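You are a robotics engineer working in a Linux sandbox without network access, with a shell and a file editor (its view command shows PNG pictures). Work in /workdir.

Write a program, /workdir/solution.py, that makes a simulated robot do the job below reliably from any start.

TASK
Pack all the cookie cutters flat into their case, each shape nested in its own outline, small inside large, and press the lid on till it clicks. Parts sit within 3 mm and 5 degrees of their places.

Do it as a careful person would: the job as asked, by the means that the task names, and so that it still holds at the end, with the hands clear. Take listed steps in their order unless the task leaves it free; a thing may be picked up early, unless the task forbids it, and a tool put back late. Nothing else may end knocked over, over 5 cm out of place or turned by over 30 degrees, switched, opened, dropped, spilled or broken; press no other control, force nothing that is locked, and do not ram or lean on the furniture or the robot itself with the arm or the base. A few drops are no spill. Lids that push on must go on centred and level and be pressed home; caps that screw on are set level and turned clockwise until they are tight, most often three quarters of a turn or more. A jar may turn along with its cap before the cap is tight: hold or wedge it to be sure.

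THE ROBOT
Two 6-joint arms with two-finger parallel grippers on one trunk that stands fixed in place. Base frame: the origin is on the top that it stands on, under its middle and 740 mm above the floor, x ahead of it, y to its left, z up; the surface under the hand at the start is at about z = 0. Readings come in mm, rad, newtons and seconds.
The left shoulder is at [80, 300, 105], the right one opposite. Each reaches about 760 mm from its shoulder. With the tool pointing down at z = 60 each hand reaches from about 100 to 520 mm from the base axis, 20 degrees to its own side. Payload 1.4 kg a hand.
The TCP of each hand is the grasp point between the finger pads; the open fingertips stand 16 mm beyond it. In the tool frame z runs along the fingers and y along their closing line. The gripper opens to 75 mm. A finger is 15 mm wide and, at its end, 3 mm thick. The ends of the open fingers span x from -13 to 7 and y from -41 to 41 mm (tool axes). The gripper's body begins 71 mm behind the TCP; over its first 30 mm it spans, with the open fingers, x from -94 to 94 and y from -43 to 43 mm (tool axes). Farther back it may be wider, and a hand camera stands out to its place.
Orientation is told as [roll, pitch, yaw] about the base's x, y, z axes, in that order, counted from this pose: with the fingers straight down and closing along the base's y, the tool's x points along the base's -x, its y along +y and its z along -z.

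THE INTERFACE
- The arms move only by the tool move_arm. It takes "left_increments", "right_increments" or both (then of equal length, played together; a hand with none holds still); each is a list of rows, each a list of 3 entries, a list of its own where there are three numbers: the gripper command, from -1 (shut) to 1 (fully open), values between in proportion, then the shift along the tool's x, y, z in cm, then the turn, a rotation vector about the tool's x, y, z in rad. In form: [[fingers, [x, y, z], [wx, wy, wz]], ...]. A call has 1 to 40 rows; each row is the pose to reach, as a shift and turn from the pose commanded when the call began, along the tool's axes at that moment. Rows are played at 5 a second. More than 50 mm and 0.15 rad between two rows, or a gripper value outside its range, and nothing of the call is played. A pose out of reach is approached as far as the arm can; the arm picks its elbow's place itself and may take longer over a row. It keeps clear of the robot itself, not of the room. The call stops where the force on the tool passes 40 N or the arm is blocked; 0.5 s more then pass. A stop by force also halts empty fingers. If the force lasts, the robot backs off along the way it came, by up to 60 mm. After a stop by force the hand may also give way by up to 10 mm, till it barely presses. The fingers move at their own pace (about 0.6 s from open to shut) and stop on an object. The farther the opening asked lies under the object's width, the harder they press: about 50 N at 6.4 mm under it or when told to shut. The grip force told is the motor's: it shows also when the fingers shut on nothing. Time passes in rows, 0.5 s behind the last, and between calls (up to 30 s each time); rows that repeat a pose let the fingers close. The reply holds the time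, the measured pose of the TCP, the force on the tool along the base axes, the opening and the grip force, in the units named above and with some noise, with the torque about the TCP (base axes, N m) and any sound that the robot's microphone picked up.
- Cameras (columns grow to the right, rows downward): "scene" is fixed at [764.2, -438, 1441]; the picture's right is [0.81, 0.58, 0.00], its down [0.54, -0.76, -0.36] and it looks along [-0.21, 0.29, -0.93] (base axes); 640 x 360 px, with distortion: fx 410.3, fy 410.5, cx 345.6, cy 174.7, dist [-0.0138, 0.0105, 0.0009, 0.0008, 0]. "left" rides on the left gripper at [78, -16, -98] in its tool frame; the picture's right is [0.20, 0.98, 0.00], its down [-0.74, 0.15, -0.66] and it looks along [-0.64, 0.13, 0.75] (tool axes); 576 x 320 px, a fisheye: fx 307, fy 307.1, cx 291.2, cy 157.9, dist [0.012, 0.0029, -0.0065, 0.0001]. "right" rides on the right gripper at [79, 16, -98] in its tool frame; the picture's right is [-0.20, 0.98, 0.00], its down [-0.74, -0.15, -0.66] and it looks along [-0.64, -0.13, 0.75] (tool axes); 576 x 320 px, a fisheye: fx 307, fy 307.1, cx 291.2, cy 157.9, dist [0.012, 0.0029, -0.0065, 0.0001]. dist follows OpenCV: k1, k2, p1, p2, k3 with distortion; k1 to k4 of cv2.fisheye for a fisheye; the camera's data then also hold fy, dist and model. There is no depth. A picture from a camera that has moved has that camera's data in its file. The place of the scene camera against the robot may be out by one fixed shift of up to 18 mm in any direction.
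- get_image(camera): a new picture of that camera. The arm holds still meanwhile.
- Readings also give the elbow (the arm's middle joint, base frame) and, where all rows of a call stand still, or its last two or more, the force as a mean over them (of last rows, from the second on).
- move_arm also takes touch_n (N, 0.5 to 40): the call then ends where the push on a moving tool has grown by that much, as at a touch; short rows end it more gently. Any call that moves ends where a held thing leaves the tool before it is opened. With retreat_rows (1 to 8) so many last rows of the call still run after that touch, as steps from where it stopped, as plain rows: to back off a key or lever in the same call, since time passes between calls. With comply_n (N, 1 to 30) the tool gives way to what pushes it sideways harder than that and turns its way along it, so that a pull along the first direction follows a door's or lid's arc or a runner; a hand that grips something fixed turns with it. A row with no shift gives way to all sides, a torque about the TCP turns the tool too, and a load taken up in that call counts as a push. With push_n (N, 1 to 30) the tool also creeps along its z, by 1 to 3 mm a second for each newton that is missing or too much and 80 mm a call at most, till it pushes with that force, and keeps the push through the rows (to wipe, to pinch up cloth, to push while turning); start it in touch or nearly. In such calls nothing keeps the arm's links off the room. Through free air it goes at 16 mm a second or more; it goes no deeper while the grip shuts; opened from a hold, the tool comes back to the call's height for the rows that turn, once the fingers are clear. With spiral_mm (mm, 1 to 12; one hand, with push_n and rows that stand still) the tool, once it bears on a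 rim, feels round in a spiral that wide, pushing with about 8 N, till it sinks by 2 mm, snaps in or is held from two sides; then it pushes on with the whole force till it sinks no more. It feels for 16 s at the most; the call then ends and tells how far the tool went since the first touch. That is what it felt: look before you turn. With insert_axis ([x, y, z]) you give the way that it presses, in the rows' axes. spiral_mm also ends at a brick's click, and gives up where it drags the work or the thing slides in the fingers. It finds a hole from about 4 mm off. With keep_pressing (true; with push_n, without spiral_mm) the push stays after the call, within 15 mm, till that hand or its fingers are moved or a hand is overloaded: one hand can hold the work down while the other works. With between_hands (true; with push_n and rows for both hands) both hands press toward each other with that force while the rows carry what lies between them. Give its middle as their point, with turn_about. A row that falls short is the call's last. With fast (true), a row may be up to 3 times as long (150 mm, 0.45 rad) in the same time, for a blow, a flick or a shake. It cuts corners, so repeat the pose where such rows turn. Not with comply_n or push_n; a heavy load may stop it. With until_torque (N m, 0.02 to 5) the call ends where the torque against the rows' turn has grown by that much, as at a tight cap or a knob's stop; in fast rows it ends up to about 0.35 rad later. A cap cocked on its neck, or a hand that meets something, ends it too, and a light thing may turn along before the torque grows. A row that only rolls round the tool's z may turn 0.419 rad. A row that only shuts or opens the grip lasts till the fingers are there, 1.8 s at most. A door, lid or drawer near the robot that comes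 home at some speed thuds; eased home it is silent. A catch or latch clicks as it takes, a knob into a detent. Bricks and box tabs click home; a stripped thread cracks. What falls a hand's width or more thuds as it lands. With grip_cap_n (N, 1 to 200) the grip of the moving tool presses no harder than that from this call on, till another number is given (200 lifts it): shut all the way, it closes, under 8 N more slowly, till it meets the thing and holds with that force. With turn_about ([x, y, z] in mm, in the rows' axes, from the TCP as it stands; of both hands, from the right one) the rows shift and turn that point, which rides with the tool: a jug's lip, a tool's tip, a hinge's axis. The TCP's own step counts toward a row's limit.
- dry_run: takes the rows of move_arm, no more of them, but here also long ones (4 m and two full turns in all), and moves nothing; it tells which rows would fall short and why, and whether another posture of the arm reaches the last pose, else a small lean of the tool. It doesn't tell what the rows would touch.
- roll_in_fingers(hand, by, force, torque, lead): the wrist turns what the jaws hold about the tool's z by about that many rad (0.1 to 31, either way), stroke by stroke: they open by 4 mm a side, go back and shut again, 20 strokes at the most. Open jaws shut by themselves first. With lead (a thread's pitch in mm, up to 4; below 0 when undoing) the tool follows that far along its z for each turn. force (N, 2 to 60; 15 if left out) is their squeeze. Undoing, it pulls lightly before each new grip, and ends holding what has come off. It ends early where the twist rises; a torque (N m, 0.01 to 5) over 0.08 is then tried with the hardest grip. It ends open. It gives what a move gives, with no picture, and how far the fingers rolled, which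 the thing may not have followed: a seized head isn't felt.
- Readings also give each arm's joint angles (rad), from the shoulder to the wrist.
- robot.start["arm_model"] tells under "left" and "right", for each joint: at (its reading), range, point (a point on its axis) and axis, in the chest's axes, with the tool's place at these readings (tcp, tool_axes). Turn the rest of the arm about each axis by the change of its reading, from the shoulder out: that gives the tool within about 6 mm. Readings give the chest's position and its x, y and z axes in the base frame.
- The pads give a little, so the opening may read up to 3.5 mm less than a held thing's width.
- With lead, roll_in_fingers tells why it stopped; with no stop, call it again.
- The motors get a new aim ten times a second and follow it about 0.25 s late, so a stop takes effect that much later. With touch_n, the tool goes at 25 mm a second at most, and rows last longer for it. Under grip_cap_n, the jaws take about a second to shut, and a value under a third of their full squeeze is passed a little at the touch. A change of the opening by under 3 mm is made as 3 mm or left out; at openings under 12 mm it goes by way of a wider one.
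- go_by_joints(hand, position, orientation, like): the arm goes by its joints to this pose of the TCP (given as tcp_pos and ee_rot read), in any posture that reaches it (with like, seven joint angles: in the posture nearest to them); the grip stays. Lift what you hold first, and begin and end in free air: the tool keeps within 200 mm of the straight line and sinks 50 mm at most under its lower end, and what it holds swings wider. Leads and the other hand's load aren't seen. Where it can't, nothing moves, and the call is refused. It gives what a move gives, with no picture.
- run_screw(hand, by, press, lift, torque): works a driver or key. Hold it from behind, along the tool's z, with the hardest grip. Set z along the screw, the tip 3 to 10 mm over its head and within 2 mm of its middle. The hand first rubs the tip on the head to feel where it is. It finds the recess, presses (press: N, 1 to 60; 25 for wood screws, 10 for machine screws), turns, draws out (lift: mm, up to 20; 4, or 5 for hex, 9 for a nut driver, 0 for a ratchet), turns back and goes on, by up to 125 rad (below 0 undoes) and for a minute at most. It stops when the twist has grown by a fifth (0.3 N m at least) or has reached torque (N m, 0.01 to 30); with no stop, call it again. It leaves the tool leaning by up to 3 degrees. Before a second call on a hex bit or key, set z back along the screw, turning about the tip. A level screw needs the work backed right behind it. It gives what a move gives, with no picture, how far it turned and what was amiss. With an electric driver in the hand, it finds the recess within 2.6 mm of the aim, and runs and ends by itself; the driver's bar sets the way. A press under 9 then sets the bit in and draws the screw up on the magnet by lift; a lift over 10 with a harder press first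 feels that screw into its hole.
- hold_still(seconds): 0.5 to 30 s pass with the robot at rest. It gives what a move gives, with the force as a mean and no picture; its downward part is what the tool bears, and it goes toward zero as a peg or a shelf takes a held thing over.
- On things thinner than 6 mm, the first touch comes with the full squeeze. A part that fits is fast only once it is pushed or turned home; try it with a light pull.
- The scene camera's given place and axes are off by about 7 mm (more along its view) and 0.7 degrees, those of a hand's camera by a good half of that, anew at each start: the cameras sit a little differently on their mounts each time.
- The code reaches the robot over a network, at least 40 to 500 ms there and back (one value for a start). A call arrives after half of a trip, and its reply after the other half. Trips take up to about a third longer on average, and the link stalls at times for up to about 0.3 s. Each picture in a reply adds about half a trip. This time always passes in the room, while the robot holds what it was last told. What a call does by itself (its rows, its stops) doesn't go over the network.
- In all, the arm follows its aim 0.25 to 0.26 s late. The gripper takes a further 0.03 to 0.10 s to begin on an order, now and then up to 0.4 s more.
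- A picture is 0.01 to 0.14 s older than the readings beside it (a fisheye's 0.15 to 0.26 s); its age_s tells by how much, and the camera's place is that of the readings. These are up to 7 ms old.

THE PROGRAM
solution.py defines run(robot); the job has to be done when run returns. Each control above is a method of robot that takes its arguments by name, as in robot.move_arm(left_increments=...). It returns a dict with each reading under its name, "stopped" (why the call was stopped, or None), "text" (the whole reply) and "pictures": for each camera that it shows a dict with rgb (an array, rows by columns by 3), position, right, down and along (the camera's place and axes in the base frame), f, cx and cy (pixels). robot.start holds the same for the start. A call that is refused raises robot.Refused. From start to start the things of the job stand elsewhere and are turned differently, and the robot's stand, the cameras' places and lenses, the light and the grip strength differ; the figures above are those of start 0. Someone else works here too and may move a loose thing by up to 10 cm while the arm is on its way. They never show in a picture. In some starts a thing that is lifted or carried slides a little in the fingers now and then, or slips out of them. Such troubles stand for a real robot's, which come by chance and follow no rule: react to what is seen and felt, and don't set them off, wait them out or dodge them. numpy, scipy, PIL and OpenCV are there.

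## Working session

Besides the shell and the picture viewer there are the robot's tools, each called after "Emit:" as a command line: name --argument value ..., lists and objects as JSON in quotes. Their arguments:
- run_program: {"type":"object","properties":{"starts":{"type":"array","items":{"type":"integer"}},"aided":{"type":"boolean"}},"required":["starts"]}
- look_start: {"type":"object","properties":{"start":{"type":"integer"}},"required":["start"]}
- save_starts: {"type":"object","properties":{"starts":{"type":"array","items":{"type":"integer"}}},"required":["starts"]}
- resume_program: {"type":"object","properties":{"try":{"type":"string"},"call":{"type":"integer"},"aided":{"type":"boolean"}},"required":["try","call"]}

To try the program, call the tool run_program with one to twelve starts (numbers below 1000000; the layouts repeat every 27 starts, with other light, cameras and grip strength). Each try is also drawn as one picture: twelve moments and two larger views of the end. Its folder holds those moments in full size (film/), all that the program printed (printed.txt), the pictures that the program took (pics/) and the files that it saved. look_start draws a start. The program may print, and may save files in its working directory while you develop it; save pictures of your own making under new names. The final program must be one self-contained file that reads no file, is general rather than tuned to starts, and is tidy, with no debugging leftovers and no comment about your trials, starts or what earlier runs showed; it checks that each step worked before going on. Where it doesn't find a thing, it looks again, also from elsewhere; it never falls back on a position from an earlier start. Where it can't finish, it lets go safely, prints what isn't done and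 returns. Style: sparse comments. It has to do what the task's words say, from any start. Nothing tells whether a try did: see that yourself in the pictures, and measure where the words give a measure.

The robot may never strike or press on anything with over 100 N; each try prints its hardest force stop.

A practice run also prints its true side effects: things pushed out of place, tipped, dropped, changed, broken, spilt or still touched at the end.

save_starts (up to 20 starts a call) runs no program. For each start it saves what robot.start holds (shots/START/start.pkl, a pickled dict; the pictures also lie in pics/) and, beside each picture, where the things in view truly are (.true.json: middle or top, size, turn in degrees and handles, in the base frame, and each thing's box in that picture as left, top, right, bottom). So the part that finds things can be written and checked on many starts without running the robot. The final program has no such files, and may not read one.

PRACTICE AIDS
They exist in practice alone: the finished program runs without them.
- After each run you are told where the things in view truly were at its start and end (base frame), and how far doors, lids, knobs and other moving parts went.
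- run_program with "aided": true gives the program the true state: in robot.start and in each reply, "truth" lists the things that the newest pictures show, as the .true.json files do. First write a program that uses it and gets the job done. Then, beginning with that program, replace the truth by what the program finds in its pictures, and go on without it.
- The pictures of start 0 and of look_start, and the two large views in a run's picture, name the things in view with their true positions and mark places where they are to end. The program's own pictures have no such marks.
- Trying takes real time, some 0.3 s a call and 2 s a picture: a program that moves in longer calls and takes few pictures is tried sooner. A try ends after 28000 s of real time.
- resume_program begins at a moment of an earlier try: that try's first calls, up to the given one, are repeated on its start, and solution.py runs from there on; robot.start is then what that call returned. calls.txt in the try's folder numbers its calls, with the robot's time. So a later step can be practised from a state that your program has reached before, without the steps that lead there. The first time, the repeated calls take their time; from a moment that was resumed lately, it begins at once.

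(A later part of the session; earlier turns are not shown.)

Emit:
run_program --starts '[7,14,19,16]' --aided true

```text
start 7: the program ran to its end; ended at 119 s after 102 calls; force stops 0; side effects: none; picture: runs/051_start7/film.png
truly, at the start (base frame, mm): large star cutter middle [124.0, 43.0, 11.0], turned 100.0 degrees; medium star cutter middle [274.0, -283.0, 11.0], turned -117.0 degrees; small star cutter middle [112.0, -86.0, 11.0], turned -4.0 degrees; large heart cutter middle [520.0, -437.0, 11.0], turned -51.0 degrees; medium heart cutter middle [471.0, -11.0, 11.0], turned 13.0 degrees; small heart cutter middle [646.0, -621.0, 11.0], turned -39.0 degrees; large round cutter middle [709.0, -494.0, 11.0], turned -123.0 degrees; medium round cutter middle [214.0, -118.0, 11.0], turned -51.0 degrees; small round cutter middle [658.0, -323.0, 11.0], turned -21.0 degrees; tiny round cutter middle [252.0, -35.0, 11.0], turned -150.0 degrees; large square cutter middle [453.0, -648.0, 11.0], turned 103.0 degrees; medium square cutter middle [370.0, -46.0, 11.0], turned -72.0 degrees; small square cutter middle [181.0, -244.0, 11.0], turned 94.0 degrees; cutter case lid middle [779.0, -188.0, 21.0], turned -32.0 degrees
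truly, at the end (base frame, mm): large star cutter middle [124.0, 43.0, 11.0], turned 100.0 degrees; medium star cutter middle [274.0, -283.0, 11.0], turned -117.0 degrees; small star cutter middle [59.0, -39.0, 11.0], turned 14.0 degrees; large heart cutter middle [520.0, -437.0, 11.0], turned -51.0 degrees; medium heart cutter middle [471.0, -11.0, 11.0], turned 13.0 degrees; small heart cutter middle [646.0, -621.0, 11.0], turned -39.0 degrees; large round cutter middle [709.0, -494.0, 11.0], turned -123.0 degrees; medium round cutter middle [214.0, -118.0, 11.0], turned -51.0 degrees; small round cutter middle [658.0, -323.0, 11.0], turned -21.0 degrees; tiny round cutter middle [214.0, 3.0, 11.0], turned -149.0 degrees; large square cutter middle [453.0, -648.0, 11.0], turned 103.0 degrees; medium square cutter middle [329.0, 54.0, 11.0], turned -30.0 degrees; small square cutter middle [181.0, -244.0, 11.0], turned 94.0 degrees; cutter case lid middle [779.0, -188.0, 21.0], turned -32.0 degrees; cookie cutter case middle [438.0, -198.0, 18.0], turned -45.0 degrees
no setup; mesq [382.0, -81.0, 11.0] n1 ([329.0, 54.0, 11.0], 0); forced [59.0, -39.0, 11.0] -> ([59.0, -39.0, 11.0], 0)
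calls 102 real 142

start 14: the program ran to its end; ended at 159 s after 98 calls; force stops 0; side effects: none; picture: runs/051_start14/film.png
truly, at the start (base frame, mm): large star cutter middle [23.0, -130.0, 11.0], turned 24.0 degrees; medium star cutter middle [253.0, 25.0, 11.0], turned -2.0 degrees; small star cutter middle [125.0, -120.0, 11.0], turned 118.0 degrees; large heart cutter middle [422.0, -499.0, 11.0], turned -161.0 degrees; medium heart cutter middle [424.0, 93.0, 11.0], turned -132.0 degrees; small heart cutter middle [426.0, -311.0, 11.0], turned 41.0 degrees; large round cutter middle [261.0, -302.0, 11.0], turned -58.0 degrees; medium round cutter middle [219.0, -223.0, 11.0], turned -126.0 degrees; small round cutter middle [609.0, 64.0, 11.0], turned 50.0 degrees; tiny round cutter middle [168.0, -21.0, 11.0], turned 29.0 degrees; large square cutter middle [485.0, -20.0, 11.0], turned -44.0 degrees; medium square cutter middle [159.0, 207.0, 11.0], turned -133.0 degrees; small square cutter middle [105.0, 73.0, 11.0], turned -147.0 degrees; cutter case lid middle [685.0, -235.0, 21.0], turned -131.0 degrees; cookie cutter case middle [368.0, -127.0, 18.0], turned -45.0 degrees
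truly, at the end (base frame, mm): large star cutter middle [23.0, -130.0, 11.0], turned 24.0 degrees; medium star cutter middle [253.0, 25.0, 11.0], turned -2.0 degrees; small star cutter middle [51.0, -39.0, 11.0], turned 148.0 degrees; large heart cutter middle [422.0, -499.0, 11.0], turned -161.0 degrees; medium heart cutter middle [424.0, 93.0, 11.0], turned -132.0 degrees; small heart cutter middle [426.0, -311.0, 11.0], turned 41.0 degrees; large round cutter middle [261.0, -302.0, 11.0], turned -58.0 degrees; medium round cutter middle [219.0, -223.0, 11.0], turned -126.0 degrees; small round cutter middle [609.0, 64.0, 11.0], turned 50.0 degrees; tiny round cutter middle [65.0, -5.0, 11.0], turned 29.0 degrees; large square cutter middle [485.0, -20.0, 11.0], turned -44.0 degrees; medium square cutter middle [159.0, 207.0, 11.0], turned -133.0 degrees; small square cutter middle [105.0, 73.0, 11.0], turned -147.0 degrees; cutter case lid middle [685.0, -235.0, 21.0], turned -131.0 degrees; cookie cutter case middle [368.0, -127.0, 18.0], turned -45.0 degrees
Trying again: min() iterable argument is empty.
Trying again: min() iterable argument is empty.
Trying again: min() iterable argument is empty.
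Trying again: min() iterable argument is empty.
trouble min() iterable argument is empty; no setup; forced [51.0, -39.0, 11.0] -> ([51.0, -39.0, 11.0], 0)
calls 98 real 171

start 19: the program ran to its end; ended at 128 s after 88 calls; force stops 0; side effects: none; picture: runs/051_start19/film.png
truly, at the start (base frame, mm): large star cutter middle [340.0, 56.0, 11.0], turned 60.0 degrees; medium star cutter middle [474.0, 26.0, 11.0], turned -96.0 degrees; small star cutter middle [210.0, -12.0, 11.0], turned 170.0 degrees; large heart cutter middle [277.0, -318.0, 11.0], turned -135.0 degrees; medium heart cutter middle [194.0, 195.0, 11.0], turned -22.0 degrees; small heart cutter middle [377.0, -399.0, 11.0], turned -112.0 degrees; large round cutter middle [527.0, -457.0, 11.0], turned -2.0 degrees; medium round cutter middle [70.0, -103.0, 11.0], turned 85.0 degrees; small round cutter middle [441.0, -291.0, 11.0], turned 57.0 degrees; tiny round cutter middle [89.0, 97.0, 11.0], turned 27.0 degrees; large square cutter middle [512.0, -340.0, 11.0], turned 36.0 degrees; medium square cutter middle [135.0, -161.0, 11.0], turned 70.0 degrees; small square cutter middle [552.0, -23.0, 11.0], turned -9.0 degrees; cutter case lid middle [706.0, -102.0, 21.0], turned -140.0 degrees; cookie cutter case middle [368.0, -127.0, 18.0], turned -45.0 degrees
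truly, at the end (base frame, mm): large star cutter middle [340.0, 56.0, 11.0], turned 60.0 degrees; medium star cutter middle [474.0, 26.0, 11.0], turned -96.0 degrees; small star cutter middle [208.0, 49.0, 11.0], turned 144.0 degrees; large heart cutter middle [277.0, -318.0, 11.0], turned -135.0 degrees; medium heart cutter middle [194.0, 195.0, 11.0], turned -22.0 degrees; small heart cutter middle [377.0, -399.0, 11.0], turned -112.0 degrees; large round cutter middle [527.0, -457.0, 11.0], turned -2.0 degrees; medium round cutter middle [70.0, -103.0, 11.0], turned 85.0 degrees; small round cutter middle [441.0, -291.0, 11.0], turned 57.0 degrees; tiny round cutter middle [89.0, 97.0, 11.0], turned 27.0 degrees; large square cutter middle [512.0, -340.0, 11.0], turned 36.0 degrees; medium square cutter middle [135.0, -161.0, 11.0], turned 70.0 degrees; small square cutter middle [552.0, -23.0, 11.0], turned -9.0 degrees; cutter case lid middle [706.0, -102.0, 21.0], turned -140.0 degrees; cookie cutter case middle [368.0, -127.0, 18.0], turned -45.0 degrees
Trying again: the small star cutter is not where it was.
smst [86.0, -10.0, 11.0] n2 ([208.0, 49.0, 11.0], 0); no setup; no setup
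calls 88 real 152

start 16: the program ran to its end; ended at 163 s after 118 calls; force stops 0; side effects: none; picture: runs/051_start16/film.png
truly, at the start (base frame, mm): large star cutter middle [361.0, -55.0, 11.0], turned 118.0 degrees; medium star cutter middle [258.0, -135.0, 11.0], turned 152.0 degrees; small star cutter middle [363.0, -340.0, 11.0], turned 90.0 degrees; large heart cutter middle [661.0, -414.0, 11.0], turned -77.0 degrees; medium heart cutter middle [436.0, 43.0, 11.0], turned 54.0 degrees; small heart cutter middle [550.0, -427.0, 11.0], turned -89.0 degrees; large round cutter middle [548.0, -644.0, 11.0], turned 132.0 degrees; medium round cutter middle [273.0, -280.0, 11.0], turned 132.0 degrees; small round cutter middle [444.0, -564.0, 11.0], turned -172.0 degrees; tiny round cutter middle [472.0, 118.0, 11.0], turned 47.0 degrees; large square cutter middle [415.0, -391.0, 11.0], turned -64.0 degrees; medium square cutter middle [114.0, -65.0, 11.0], turned -83.0 degrees; small square cutter middle [221.0, 85.0, 11.0], turned -24.0 degrees; cutter case lid middle [761.0, -124.0, 21.0], turned -64.0 degrees; cookie cutter case middle [438.0, -198.0, 18.0], turned -45.0 degrees
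truly, at the end (base frame, mm): large star cutter middle [88.0, 39.0, 11.0], turned 90.0 degrees; medium star cutter middle [258.0, -135.0, 11.0], turned 152.0 degrees; small star cutter middle [363.0, -340.0, 11.0], turned 90.0 degrees; large heart cutter middle [661.0, -414.0, 11.0], turned -77.0 degrees; medium heart cutter middle [436.0, 43.0, 11.0], turned 54.0 degrees; small heart cutter middle [550.0, -427.0, 11.0], turned -89.0 degrees; large round cutter middle [548.0, -644.0, 11.0], turned 132.0 degrees; medium round cutter middle [273.0, -280.0, 11.0], turned 132.0 degrees; small round cutter middle [444.0, -564.0, 11.0], turned -172.0 degrees; tiny round cutter middle [472.0, 118.0, 11.0], turned 47.0 degrees; large square cutter middle [415.0, -391.0, 11.0], turned -64.0 degrees; medium square cutter middle [106.0, 88.0, 11.0], turned -125.0 degrees; small square cutter middle [221.0, 85.0, 11.0], turned -24.0 degrees; cutter case lid middle [761.0, -124.0, 21.0], turned -64.0 degrees; cookie cutter case middle [439.0, -198.0, 18.0], turned -45.0 degrees
mesq [74.0, -31.0, 11.0] n1 ([112.0, 79.0, 11.0], 0); last [375.0, -83.0, 11.0] n1 ([282.0, 2.0, 11.0], 0); forced [88.0, 39.0, 11.0] -> ([88.0, 39.0, 11.0], 0)
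calls 118 real 190
```

```bash
cd /workdir; ls runs | tail -20; cat dev/build.sh; wc -l src/*.py
```

```text
047_start220
047_start221
047_start223
047_start225
047_start228
047_start229
047_start230
047_start232
047_start234
047_start235
048_start13
048_start14
048_start19
048_start4
049_start223
050_start223
051_start14
051_start16
051_start19
051_start7
#!/bin/bash
cd /workdir; cat src/[0-9]*.py > dev/sol.py; cp dev/sol.py solution.py
[ -n "$1" ] && cat "$@" >> solution.py
python3 -m py_compile solution.py
   124 src/10_head.py
     3 src/15_log.py
   139 src/20_parts.py
   225 src/30_view.py
    67 src/40_kin.py
   331 src/50_arm.py
   106 src/60_table.py
   515 src/62_plan.py
   543 src/70_hand.py
   298 src/75_pack.py
   158 src/80_lid.py
    12 src/90_run.py
  2521 total
```

```bash
cd /workdir; cat src/62_plan.py
```

```text
# ---------------------------------------------------------------- what stands where

POLE = np.array([[15 - .28 * z, 0, z, 42 if z < 50 else 31] for z in range(0, 900, 20)])
PAD = pose((-2, 0, 12))
GRIP_HEIGHT = 14.


def hand_pose(x, y, z, yaw, tilt, roll=0.):
    """The tool with the middle of its pads at x, y, z, its fingers leaning toward the yaw."""
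    return flat(x, y, yaw, z) @ pose(turn=(0, -tilt, 0)) @ flat(0, 0, roll) @ DOWN @ inv(PAD)


@functools.lru_cache(None)
def spans(shape, level):
    """Where the pads can go on a cutter's outside, closing along y, and the width there."""
    P = dense(outline_of(shape, level), 40)
    middle, first, count = {'star': (0, 0, 10), 'heart': (-2.64, PI / 4, 4),
                            'round': (0, 0, 24), 'square': (0, 0, 4)}[shape]
    found = []
    for yaw in first + np.arange(count) * 2 * PI / count:
        T = flat(0, middle, yaw)
        x, y = ((P - T[:2, 3]) @ T[:2, :2]).T
        y = y[np.abs(x) < 7.5]
        found.append((T @ flat(0, (y.max() + y.min()) / 2), y.max() - y.min()))
    return found


@functools.lru_cache(None)
def bites(shape, level):
    """Where the pads can go on one wall, closing along x from its outside in, and its thickness under them."""
    P, found = outline_of(shape, level), []
    edges, inward = np.roll(P, -1, 0) - P, grown(P, -1) - P
    long = norm(edges) > 22
    for at, way in zip(np.r_[P, (P + edges / 2)[long]], np.r_[inward, edges[long, ::-1] * [-1, 1]]):
        T = flat(*at, np.arctan2(way[1], way[0]))
        x, y = ((np.r_[dense(P, 40), dense(grown(P, -WALL), 40)] - at) @ T[:2, :2]).T
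        x = x[(np.abs(y) < 6.6) & (x < 15)]
        if np.ptp(x) < 6.5:
            found.append((T @ flat(x.min(), 0), np.ptp(x)))
    return found


@functools.lru_cache(None)
def hand_points(side, width):
    """Points on the hand in the tool's frame, each with the room that it wants."""
    rows = []
    for z in (16, 11, 6, 0, -7, -15, -26, -38, -50, -64):
        back, front, thick = (np.interp(-z, -FINGER[:, 0], FINGER[:, k]) for k in (1, 2, 3))
        rows += [(x, way * (width / 2 + y), z, 2.5 + max(-z, 0) / 16)
                 for x in np.linspace(back, front, 3 + (z < -20) * 2) for y in (0, thick + .8) for way in (-1, 1)]
    rows += [(x, y, z, 6) for x in np.linspace(-94, 15, 7) for y in np.linspace(-43, 43, 5) for z in (-71, -101)
             if abs(y) > 40 or x in (-94, 15)]
    aside = 17.5 if side == 'right' else -17.5
    return np.array(rows + [(86, aside, -107, 23), (55, aside / 2, -115, 18), (-44, 0, -130, 45), (-44, 0, -166, 45)])


class Grip:
    """A way to take a thing: its pose in the tool's frame before and after the fingers shut.

    The tool comes down at an offset, back, from the first of these. For a far cutter,
    foot is the place on its wall that the lower fingertip then creeps up to.
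    """

    def __init__(self, cost, before, width, opening, after=None, back=np.eye(4), foot=None):
        self.cost, self.width, self.opening, self.back, self.foot = cost, width, min(opening, 75.), back, foot
        self.open, self.shut = before, before if after is None else after


def best_first(grips):
    return sorted((grip for grip in grips if grip.cost < np.inf), key=lambda grip: grip.cost)[:30]


class Cutter:
    """A cutter; its shape is known once a hand's camera has seen it."""

    def __init__(self, level, place, shape=None):
        self.level, self.place, self.shape, self.faulty = level, place, shape, False

    @property
    def body(self):
        return cutter_body(self.shape, self.level)

    @property
    def outline(self):
        return outline_of(self.shape, self.level)

    @property
    def radius(self):
        return norm(self.outline).max() if self.shape else 39 - 4.5 * self.level

    @property
    def on_side(self):
        return tilt_of(self.place) > 1

    def swap_ends(self):
        self.place = self.place @ pose(HEIGHT * UP, (0, PI, 0))

    def __str__(self):
        return f'{SIZES[self.level]} {self.shape or COLOURS[self.level]} cutter'


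class Lid:
    shape, radius = 'lid', LID_HALF * 2 ** .5
    outline = dense(square(LID_HALF), 8)

    def __init__(self, place):
        self.place, self.body = place, lid_body()

    def __str__(self):
        return 'lid'


class Table:
    """The things on the table. Packed cutters are told in the case's frame, from the innermost on."""

    def __init__(self, arms):
        self.case = self.lid = self.top = self.overhang = None
        self.loose, self.nests = [], {shape: [] for shape in POCKETS}
        self.shifts, self.trust, self.empty_spots = [], {'case': .35, 'lid': .35}, []
        self.in_reach = np.min([norm(GRID - arm.chain.base[:2]) for arm in arms], 0) < np.where(GRID[..., 0] > -90, 850, 0)
        self.bare, self.open_air = np.zeros((2, *GRID.shape[:2]), bool)
        for arm in arms:
            self.open_air[cell(apply(arm.tool(), hand_points(arm.side, 75)[:, :3])[:, :2])] = True
            self.open_air[cell(arm.chain.base[:2] + square(45))] = True

    def shift(self):
        """How far the scene camera stands off its told place, as the working arm sees it."""
        return np.median(self.shifts, axis=0) if self.shifts else np.zeros(2)

    def shift_by(self, step):
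        self.shifts = [self.shift() + step]
        self.lid = None if self.lid is None else flat(*step) @ self.lid
        for cutter in self.loose + self.empty_spots:
            cutter.place, cutter.shape = flat(*step) @ cutter.place, None

    def refine_shift(self, miss):
        before = self.shift()
        self.shifts.append(before + miss)
        self.lid = None if self.lid is None else flat(*self.shift() - before) @ self.lid

    def covers(self, xy, margin=0.):
        covered = np.zeros(xy.shape[:-1], bool)
        for place, half in ((self.lid, LID_HALF), (self.case, CASE_HALF)):
            if place is not None:
                covered |= in_square(xy, place, half + margin)
        return covered

    def update(self, view, balls):
        """Takes in a scene picture; what the robot's balls hide in it stays as it was."""
        top = self.top = TopView(view, flat(*self.shift()) @ view.told, balls)
        outside = cv2.distanceTransform(np.uint8(~convex(top.top | self.open_air)), cv2.DIST_L2, 3) * CELL
        self.overhang = outside * np.where(top.shown, 1, .6)
        for name, (place, share) in (('lid', top.lid), ('case', top.case)):
            known = getattr(self, name)
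            if share > self.trust[name]:
                self.trust[name] = min(share, .68)
                if known is None:
                    setattr(self, name, place)
                elif norm((place - known)[:2, 3]) > 35:
                    log('scene moves', name, share, place[:2, 3], known[:2, 3])  #D
                    setattr(self, name, flat(*place[:2, 3], yaw_of(known) + wrap(yaw_of(place) - yaw_of(known), PI / 2)))
        if self.shifts:
            self.bare = np.where(top.hidden, self.bare, top.bare)
            self.list_cutters(top.cutters(self.covers(GRID, 12) | ~self.in_reach))

    def list_cutters(self, spots):
        empty, kept = morph(self.top.bare, cv2.MORPH_ERODE, 30) & ~self.top.hidden, []
        for cutter in self.loose:
            at = cutter.place[:2, 3]
            same = [spot for spot in spots if spot[0] == cutter.level and norm(spot[1] - at) < 36]
            if same and not cutter.shape:
                cutter.place = flat(*same[0][1])
            spots = [spot for spot in spots if all(spot is not other for other in same)]
            if same or not empty[cell(at)]:
                kept.append(cutter)
        kept += [Cutter(level, flat(*xy)) for level, xy in spots
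                 if not any(c.level == level and norm(c.place[:2, 3] - xy) < 25 for c in self.empty_spots)]
        self.loose = [cutter for cutter in kept if self.missing(cutter.level)]

    def add(self, thing, place):
        thing.place = place
        if thing.shape == 'lid':
            self.lid = place
        else:
            self.loose.append(thing)

    def remove(self, thing):
        if thing.shape == 'lid':
            self.lid = None
        else:
            self.loose = [cutter for cutter in self.loose if cutter is not thing]

    def missing(self, level):
        """The shapes of that size that are still to be packed."""
        return [shape for shape, nest in self.nests.items()
                if (level < 3 or shape == 'round') and all(cutter.level != level for cutter in nest)]

    def due(self, cutter):
        """Whether all the smaller ones of its shape are well packed."""
        return not (any(cutter.shape in self.missing(level) for level in range(cutter.level + 1, 4))
                    or any(inner.faulty for inner in self.nests[cutter.shape]))

    def unpack(self, shape):
        """Counts the outermost cutter of a nest as loose again."""
        cutter = self.nests[shape].pop()
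        cutter.faulty = False
        self.add(cutter, self.case @ cutter.place)
        return cutter

    def seat(self, shape, turns=0):
        return flat(*POCKETS[shape], turns * 2 * PI / SYMMETRY[shape], CASE_FLOOR)

    def under(self, cutter, place):
        """The cutter and what it surrounds at that place."""
        inside = [c for c in self.loose if c.level > cutter.level and norm((c.place - place)[:2, 3]) < 8]
        in_pocket = norm((place - self.case @ self.seat(cutter.shape))[:2, 3]) < 8
        return [cutter] + inside + [cutter.shape] * int(in_pocket)

    def room(self, X, skip=()):
        """How far points stay from the table and from the things on it."""
        z = X[:, 2]
        discs = [(*c.place[:2, 3], c.radius, c.place[2, 3] + HEIGHT) for c in self.loose if c not in skip]
        discs += [(*(self.case @ nest[-1].place)[:2, 3], nest[-1].radius, CASE_FLOOR + HEIGHT)
                  for shape, nest in self.nests.items() if nest and shape not in skip]
        room = z + 1000 * ('table' in skip)
        if 'case' not in skip:
            out = np.abs(apply(inv(self.case), X)[:, :2]).max(1) - CASE_HALF
            room = np.min([room, np.maximum(np.abs(out + 1.5) - 1.5, z - CASE_RIM), np.maximum(out, z - CASE_RIDGE + 2)], 0)
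        if self.lid is not None and 'lid' not in skip:
            out = np.abs(apply(inv(self.lid), X)[:, :2]).max(1) - LID_HALF
            room = np.minimum(room, np.maximum(out, z - self.lid[2, 3] - LID_TOP))
            if 'knob' not in skip:
                discs.append((*self.lid[:2, 3], KNOB_RADIUS, self.lid[2, 3] + KNOB_TOP))
        if discs:
            x, y, radius, top = np.array(discs).T
            room = np.minimum(room, np.maximum(np.hypot(X[:, :1] - x, X[:, 1:2] - y) - radius, X[:, 2:] - top).min(1))
        return room


class Planner:
    """Rates poses of the working arm and finds ways between them."""

    TRAVEL_HEIGHT = 52.

    def __init__(self, arm, idle, table):
        self.arm, self.idle, self.table = arm, idle, table
        self.shunned = []
        self.carry()

    def carry(self, grasp=np.eye(4), outline=np.zeros((0, 2))):
        self.load = np.c_[apply(grasp, np.c_[outline, outline[:, 0] * 0]), outline[:, 0] * 0 + 5]

    def polar(self, xy):
        d = xy - self.arm.chain.base[:2]
        return np.arctan2(d[1], d[0]), norm(d)

    def points(self, T, width):
        P = np.vstack([hand_points(self.arm.side, round(width)), self.load])
        return apply(T, P[:, :3]), P[:, 3]

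    def foot_room(self, X):
        """How far points stay from the working arm's foot."""
        off = X - self.arm.chain.base * [1, 1, 0]
        column = np.maximum(norm(off[:, :2]) - 45, X[:, 2] - 150)
        return np.minimum(column, np.maximum((np.abs(off[:, :2]) - [36, 100]).max(1), X[:, 2] - 20))

    def tall_room(self, X):
        """How far points stay from the pole and the other arm."""
        tall = np.vstack([POLE, self.idle.balls(self.idle.q)])
        tall = tall[norm(tall[:, :3] - X[0]) < 480]
        return (norm(X[:, None] - tall[:, :3]) - tall[:, 3]).min(1, initial=200)

    def clear_of_robot(self, q, X, want):
        """How far the arm, with these points of its hand, stays from the rest of the robot."""
        P = np.vstack([np.c_[X, want][want > 4], self.arm.balls(q).reshape(7, 7, 4)[:, 2:4].reshape(-1, 4)])
        return min((self.tall_room(P[:, :3]) - P[:, 3]).min(), (self.foot_room(X) - want).min())

    def clearance(self, q):
        return self.clear_of_robot(q, *self.points(self.arm.tool(q), 75))

    def rate(self, T, width, skip=(), least=.04):
        """The cost of a pose of the tool: infinite where it is out of reach or the hand would touch something."""
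        margin = self.arm.margin(T)
        if margin < least:
            return np.inf
        q, (X, want) = self.arm.angles(T), self.points(T, width)
        hand = slice(len(X) - len(self.load))
        room, clear = (self.table.room(X[hand], skip) - want[hand]).min(), self.clear_of_robot(q, X, want)
        if min(room, clear) < 0:
            return np.inf
        stretch = ramp(FOREARM_BEND - q[2], -.7, -.2)
        failures = sum(norm(T[:3, 3] - S[:3, 3]) < 25 and gap(T, S)[1] < .35 for S in self.shunned)
        return (2 * ramp(-margin, -.25, 0) ** 2 + 3 * stretch ** 2 + 2 / (1 + room) + 4 * ramp(-clear, -32, 0) ** 2
                + self.overhang(X) / 20 + 2 * failures)

    def rate_fine(self, T, width, skip):
        """The cost of a pose for fine work, which a stretched elbow spoils."""
        return self.rate(T, width, skip) + 3 * ramp(-self.arm.angles(T)[2], -1.4, -.9)

    def rate_in_view(self, T, width, skip):
        """The cost of a pose at which the camera has to see what stands between the fingers."""
        cost, sight_line = self.rate(T, width, skip), apply(T, np.linspace(self.arm.seat[:3, 3], PAD[:3, 3], 24)[:17])
        return cost + 6 * (cost < np.inf and self.table.room(sight_line, skip).min() < 2)

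    def overhang(self, X):
        """How far points stand out beyond the table's edge, where there may be a wall."""
        return self.table.overhang[cell(X[:, :2])].max()

    def lifted(self, q, rise):
        """Straight up. A stretched elbow stays as it is, and the hand leans a little instead."""
        chain, goal = self.arm.chain, raised(self.arm.tool(q), rise)
        if q[2] > FOREARM_BEND + .9:
            up = self.arm.angles(goal)
            if chain.margin(up) > .03:
                return up
        up = q.copy()
        for _ in range(2):
            miss = (inv(self.arm.tool(up)) @ goal)[:3, 3]
            up[[1, 3]] += np.linalg.lstsq(chain.jacobian(up)[:3, [1, 3]], miss, rcond=None)[0]
            up[3] = min(up[3], chain.high[3] - .02)
        return up

    def lowest(self, q):
        X, want = self.points(self.arm.tool(q), self.arm.width)
        return (X[:, 2] - np.maximum(want - 6, 0)).min()

    def climb(self, q):
        rise = self.TRAVEL_HEIGHT - self.lowest(q)
        return [q] + [self.lifted(q, h) for h in np.linspace(0, rise, int(rise / 12) + 2)[1:]] if rise > 2 else [q]

    def escapes(self, q):
        """Ways up to the travel height: straight, or else after a step away from the robot's own parts."""
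        yield self.climb(q)[1:]
        for distance in (8, 16, 30):
            steps = [self.arm.angles(flat(*xy) @ self.arm.tool(q)) for xy in circle(distance, 8)]
            steps.sort(key=self.clearance, reverse=True)
            yield from (self.climb(step) for step in steps[:5] if self.arm.chain.margin(step) > 0)

    def across(self, stops):
        """Joint angles that pass through the stops and stay level between them."""
        for a, b in zip(stops, stops[1:]):
            low = self.lowest(a), self.lowest(b)
            for s in np.linspace(0, 1, int(np.abs(b - a).max() / .1) + 2)[1:]:
                q = a + s * (b - a)
                yield self.lifted(q, low[0] + s * (low[1] - low[0]) - self.lowest(q)) if s < 1 else q

    def routes(self, start, goal):
        """Clear ways up, across and down; those that keep over the table come first."""
        up, down, spare = self.climb(start), self.climb(goal)[::-1], []
        allowed = 10 + max(self.overhang(self.points(self.arm.tool(q), 75)[0]) for q in (start, goal))
        least = min(0, self.clearance(up[-1]) - 3, self.clearance(down[0]) - 3)
        for between in itertools.chain([[]], self.detours(up[-1], down[0])):
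            path, overhang = [], 0
            for q in self.across([up[-1]] + between + [down[0]]):
                X, want = self.points(self.arm.tool(q), 75)
                path.append(q)
                overhang = max(overhang, self.overhang(X))
                if self.arm.chain.margin(q) < 0 or self.clear_of_robot(q, X, want) < least:
                    break
            else:
                if overhang < allowed:
                    yield up[1:] + path + down[1:]
                else:
                    spare.append((overhang, up[1:] + path + down[1:]))
        yield from (path for _, path in sorted(spare, key=lambda way: way[0]))

    def detours(self, a, b):
        """Stops for ways that keep nearer to the arm's foot or farther from it. A lid goes edge first, and tilted."""
        base, rolls, tilts = self.arm.chain.base[:2], (0, 1.5, -1.5), (0,)
        if len(self.load) == len(Lid.outline):
            x, y = (self.load[1] - self.load[0])[:2]
            rolls, tilts = wrap(np.arctan2(y, x), PI / 2) + np.array([0, 1, -1]) * PI / 2, (0, .3, .55)
        for tilt, z, radius, roll in itertools.product(tilts, (85, 130, 180, 250), (240, 160, 145, 130, 330), rolls):
            stops = [self.arm.angles(hand_pose(*base + radius * unit_at(q[0]), z, q[0], tilt, roll)) for q in (a, b)]
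            if self.arm.chain.margin(stops[0]) > 0 and self.lowest(stops[0]) > self.TRAVEL_HEIGHT - 8:
                yield stops

    def viewpoints(self, target, rolls=(0, .8, -.8, 1.6, -1.6), heights=(70, 105, 150, 200)):
        """Poses from which the camera has a point in open view, the better ones first."""
        swing, found = self.polar(target[:2])[0], []
        for roll, tilt, z, gaze in itertools.product(rolls, (0, .25, .5, .75, .95, -.3), heights, (.47, .62)):
            T = hand_pose(0, 0, z, swing, tilt, roll)
            eye, ray = apply(T, self.arm.seat[:3, 3]), T[:3, :3] @ [-np.sin(gaze), 0, np.cos(gaze)]
            distance = (target[2] - eye[2]) / ray[2]
            T[:2, 3] += (target - eye - distance * ray)[:2]
            if 0 < distance < 350:
                found.append(((distance / 150) ** 2 + 2 * max(np.arccos(-ray[2]) - .5, 0) + .4 * abs(roll) + .7 * abs(tilt), T))
        found = [(cost + self.rate(T, 75), T) for cost, T in found]
        return [T for cost, T in sorted(found, key=lambda f: f[0]) if cost < np.inf]

    def picks(self, cutter, place):
        """Grips across a cutter, the best first. Those that do not suit its pocket cost over 50."""
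        tilts = np.array([-.6, -.45, -.3, -.15, 0, .15, .3, .42, .54, .64, .72, .79])
        if tilt_of(place) > 1:
            tilts = -np.array([.8, 1, 1.2, 1.4, 1.6])

        def costs(rate, at):
            skip = self.table.under(cutter, at)
            return np.array([[rate(at @ T @ hand_pose(0, 0, GRIP_HEIGHT, 0, tilt), min(width + 14, 75), skip)
                              for tilt in tilts] for T, width in spans(cutter.shape, cutter.level)])

        pick = costs(self.rate_in_view, place) + 2 * np.abs(tilts)
        put = costs(self.rate_fine, self.table.case @ self.table.seat(cutter.shape))
        put += np.where(np.abs(tilts + .02) < .45, 3 * np.abs(tilts + .1), np.inf)
        kinds = len(put) // SYMMETRY[cutter.shape]
        cost = pick + np.minimum([put[k % kinds::kinds].min(0) for k in range(len(put))], 50)
        found = []
        for k, j in np.argwhere(np.isfinite(cost)):
            T, width = spans(cutter.shape, cutter.level)[k]
            found.append(Grip(cost[k, j], inv(T @ hand_pose(0, 0, GRIP_HEIGHT, 0, tilts[j])), width, width + 16))
        return best_first(found)

    def pinches(self, cutter):
        """Grips on one wall: from above, or for a far cutter with one finger over the other, which tips it up."""
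        place, found = raised(cutter.place, max(-cutter.place[2, 3], 0)), []
        swing, lean, skip = self.polar(place[:2, 3])[0], tilt_of(place), self.table.under(cutter, place)
        for (wall, thick), side in itertools.product(bites(cutter.shape, cutter.level), (-1, 1)):
            for more_upright in np.arange(0, min(lean, .9) + .15, .3):
                turn, opening = more_upright * unit(np.cross(UP, (place @ wall)[2, :3])), 14 + 14 * more_upright
                T, shut = (wall @ pose((thick / 2, 0, GRIP_HEIGHT + 2), w) @ hand_pose(0, 0, 0, side * PI / 2, 0)
                           for w in (turn, turn * [1, 0, 0]))
                cost = self.rate(place @ T, opening, skip) + thick / 2 - (place @ T)[2, 3] / 10 + 2 * more_upright
                found.append(Grip(cost, inv(T), thick, opening, inv(shut)))
            if abs(wrap(yaw_of(place @ wall) - swing)) > .9 or lean > .3:
                continue
            for tilt, roll in itertools.product(np.arange(.78, 1.26, .04), (0, .25)):
                sin, cos, height = np.sin(tilt), np.cos(tilt), 2.5 + 6 * roll
                depth = (HEIGHT - height) * cos - thick * sin
                opening = (HEIGHT - height) * sin + (thick + 8) * cos + 2.5
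                T = pose(turn=(0, -tilt, 0)) @ DOWN @ flat(0, 0, side * (PI / 2 - roll))
                tips = apply(T, [(-1, way * opening / 2, 16) for way in (-1, 1)])
                foot, T = wall @ pose(height * UP), pose(-tips[tips[:, 2].argmin()]) @ T
                q = self.arm.angles(place @ foot @ T)
                cost = self.rate(raised(place @ foot @ T, 5), opening, skip) + 80 / np.clip(depth, 1, 10)
                cost += 2 * tilt + 6 * roll + abs(q[5] - self.arm.q[5]) / 2 + 200 * max(.62 - q[2], 0)
                shut = wall @ pose((thick / 2, 0, HEIGHT + 16 - depth)) @ DOWN @ flat(0, 0, side * PI / 2)
                back = inv(T) @ pose((-8, 0, 6), (0, .04, 0)) @ T
                found.append(Grip(cost, inv(foot @ T), thick, opening, inv(shut), back, foot))
        return best_first(found)

    def straddles(self, cutter):
        """Grips on both rims of a cutter that lies on its side."""
        top, found = np.arctan2(cutter.place[2, 1], cutter.place[2, 0]), []
        radius = norm(dense(cutter.outline, 8)).min() - 7
        for turn, side, lean, room in itertools.product(np.arange(-4, 5) * .25, (-1, 1), (0, .3, -.3), (30, 18)):
            T, shut = (flat(0, 0, top + turn, HEIGHT / 2) @ pose((radius, 0, 0), (0, angle - PI / 2, 0))
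                       @ flat(0, 0, side * PI / 2) @ inv(PAD) for angle in (lean, 0))
            cost = self.rate(cutter.place @ T, HEIGHT + room, [cutter]) + 2 * abs(turn) + 8 * abs(lean) + 40 / room
            found.append(Grip(cost, inv(T), HEIGHT, HEIGHT + room, inv(shut)))
        return best_first(found)

    def shoves(self, cutter):
        """Pushes toward a freer spot, told like grips: the cutter's old place as the tool has it before and after."""
        at, found = apply(cutter.place, HEIGHT / 2 * UP)[:2], []
        for heading in np.arange(16) * PI / 8:
            way = unit_at(heading)
            lane = np.c_[at + np.outer(np.linspace(0, 60, 5), way), np.zeros(5)]
            room = np.min([self.table.room(lane, [cutter, 'table']), self.foot_room(lane), self.tall_room(lane)], 0) - cutter.radius
            if room[1:].min() < min(room[0], 5) or room[-1] < 15 or self.overhang(lane + 60 * np.r_[way, 0]) > 0:
                continue
            for yaw, tilt, flip in itertools.product(np.arange(8) * PI / 4, (.1, .4, .7), (0, PI)):
                T = hand_pose(*at - (cutter.radius + 12) * way, 12, yaw, tilt, heading - yaw + flip)
                end = flat(*72 * way) @ T
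                cost = self.rate(T, 20) + 2 * tilt + 200 / room[-1] + self.polar(lane[-1, :2])[1] / 200
                if cost < np.inf:
                    cost += self.rate(end, 20, [cutter])
                    found.append(Grip(cost, inv(T) @ cutter.place, 0, 20, inv(end) @ cutter.place))
        return best_first(found)

    def lid_seats(self, tool):
        """The costs of putting the lid on in each of its four turns, with the tool at that pose on the lid."""
        seats = [self.table.case @ flat(0, 0, k * PI / 2, CASE_RIM) @ tool for k in range(4)]
        return np.array([max(self.rate(raised(T, rise), 32) for rise in (-10, 22)) for T in seats])

    def knob_grips(self, place):
        """Grips across the knob, the best first. Those that do not suit the case cost over 50."""
        swing, found = self.polar(place[:2, 3])[0] - yaw_of(place), []
        for roll, tilt in itertools.product(np.arange(-5, 6) * .3, (0, .15, .3, .42, .52, .62, .72, .8)):
            T = hand_pose(0, 0, KNOB_FOOT + 3, swing + roll, tilt) @ pose((0, 0, 8 - 4 * tilt))
            cost = self.rate(place @ T, 60, ['knob'], .07) + 4 * tilt + .3 * abs(roll)
            if cost < np.inf:
                cost += min(self.lid_seats(T).min() / 2, 50) if tilt < .36 else 50
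            found.append(Grip(cost, inv(T), 2 * KNOB_RADIUS, 60))
        return best_first(found)

    def knob_pinches(self, place):
        """Grips on the rim of a far knob, with one finger over it and the other under it, up against the stem."""
        (swing, reach), found = self.polar(place[:2, 3]), []
        # A far lid gets the benefit of the doubt until it is seen from close by.
        hoped = pose(np.r_[-7 * ramp(reach, 700, 760) * unit_at(swing), max(-place[2, 3], 0)]) @ place
        for tilt, side, turn, short in itertools.product((1.28, 1.32), (-1, 1), (0, .12, .24), (3, 7, 11)):
            T = (flat(0, 0, swing - yaw_of(place) - side * turn) @ pose((-short, 0, KNOB_FOOT + 4), (0, -tilt, 0))
                 @ DOWN @ flat(0, 0, side * PI / 2, -16))
            cost = self.rate(hoped @ T, 26, ['lid'], .025) + tilt + turn + short / 2
            found.append(Grip(cost, inv(T), 15, 26, back=pose(-32 * UP)))
        return best_first(found)

    def lane(self, place, grip, home):
        """Poses of the tool that slide the pinched lid toward home, or None."""
        base, (swing, reach), found = self.arm.chain.base[:2], self.polar(place[:2, 3]), []
        outline = np.c_[Lid.outline, np.zeros(len(Lid.outline))]
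        least = min(self.table.room(apply(place, outline), ['lid', 'table']).min() - 2, 14)
        allowed = self.overhang(apply(place, outline)) + 5
        for turn, radius in itertools.product(np.arange(-15, 16) * .06, np.arange(reach - 30, 450, -25)):
            places = [flat(*base + (reach + s * s * (radius - reach)) * unit_at(swing + s * turn), yaw_of(place) + s * turn)
                      for s in np.linspace(0, 1, 15)[1:]]
            swept, left = np.vstack([apply(T, outline) for T in places]), norm(places[-1][:2, 3] - home)
            room = self.table.room(swept, ['lid', 'table']).min()
            if room > least and self.overhang(swept) < allowed and left < norm(place[:2, 3] - home) - 20:
                found.append((60 / max(room, 5) + abs(turn) + max(left, 490) / 25 + 3 * (left > 630), places))
        for _, places in sorted(found, key=lambda f: f[0]):
            poses = [T @ inv(grip.shut) for T in places]
            if all(self.rate(T, grip.width, ['lid'], 0) < np.inf for T in poses):
                return poses
        return None
```

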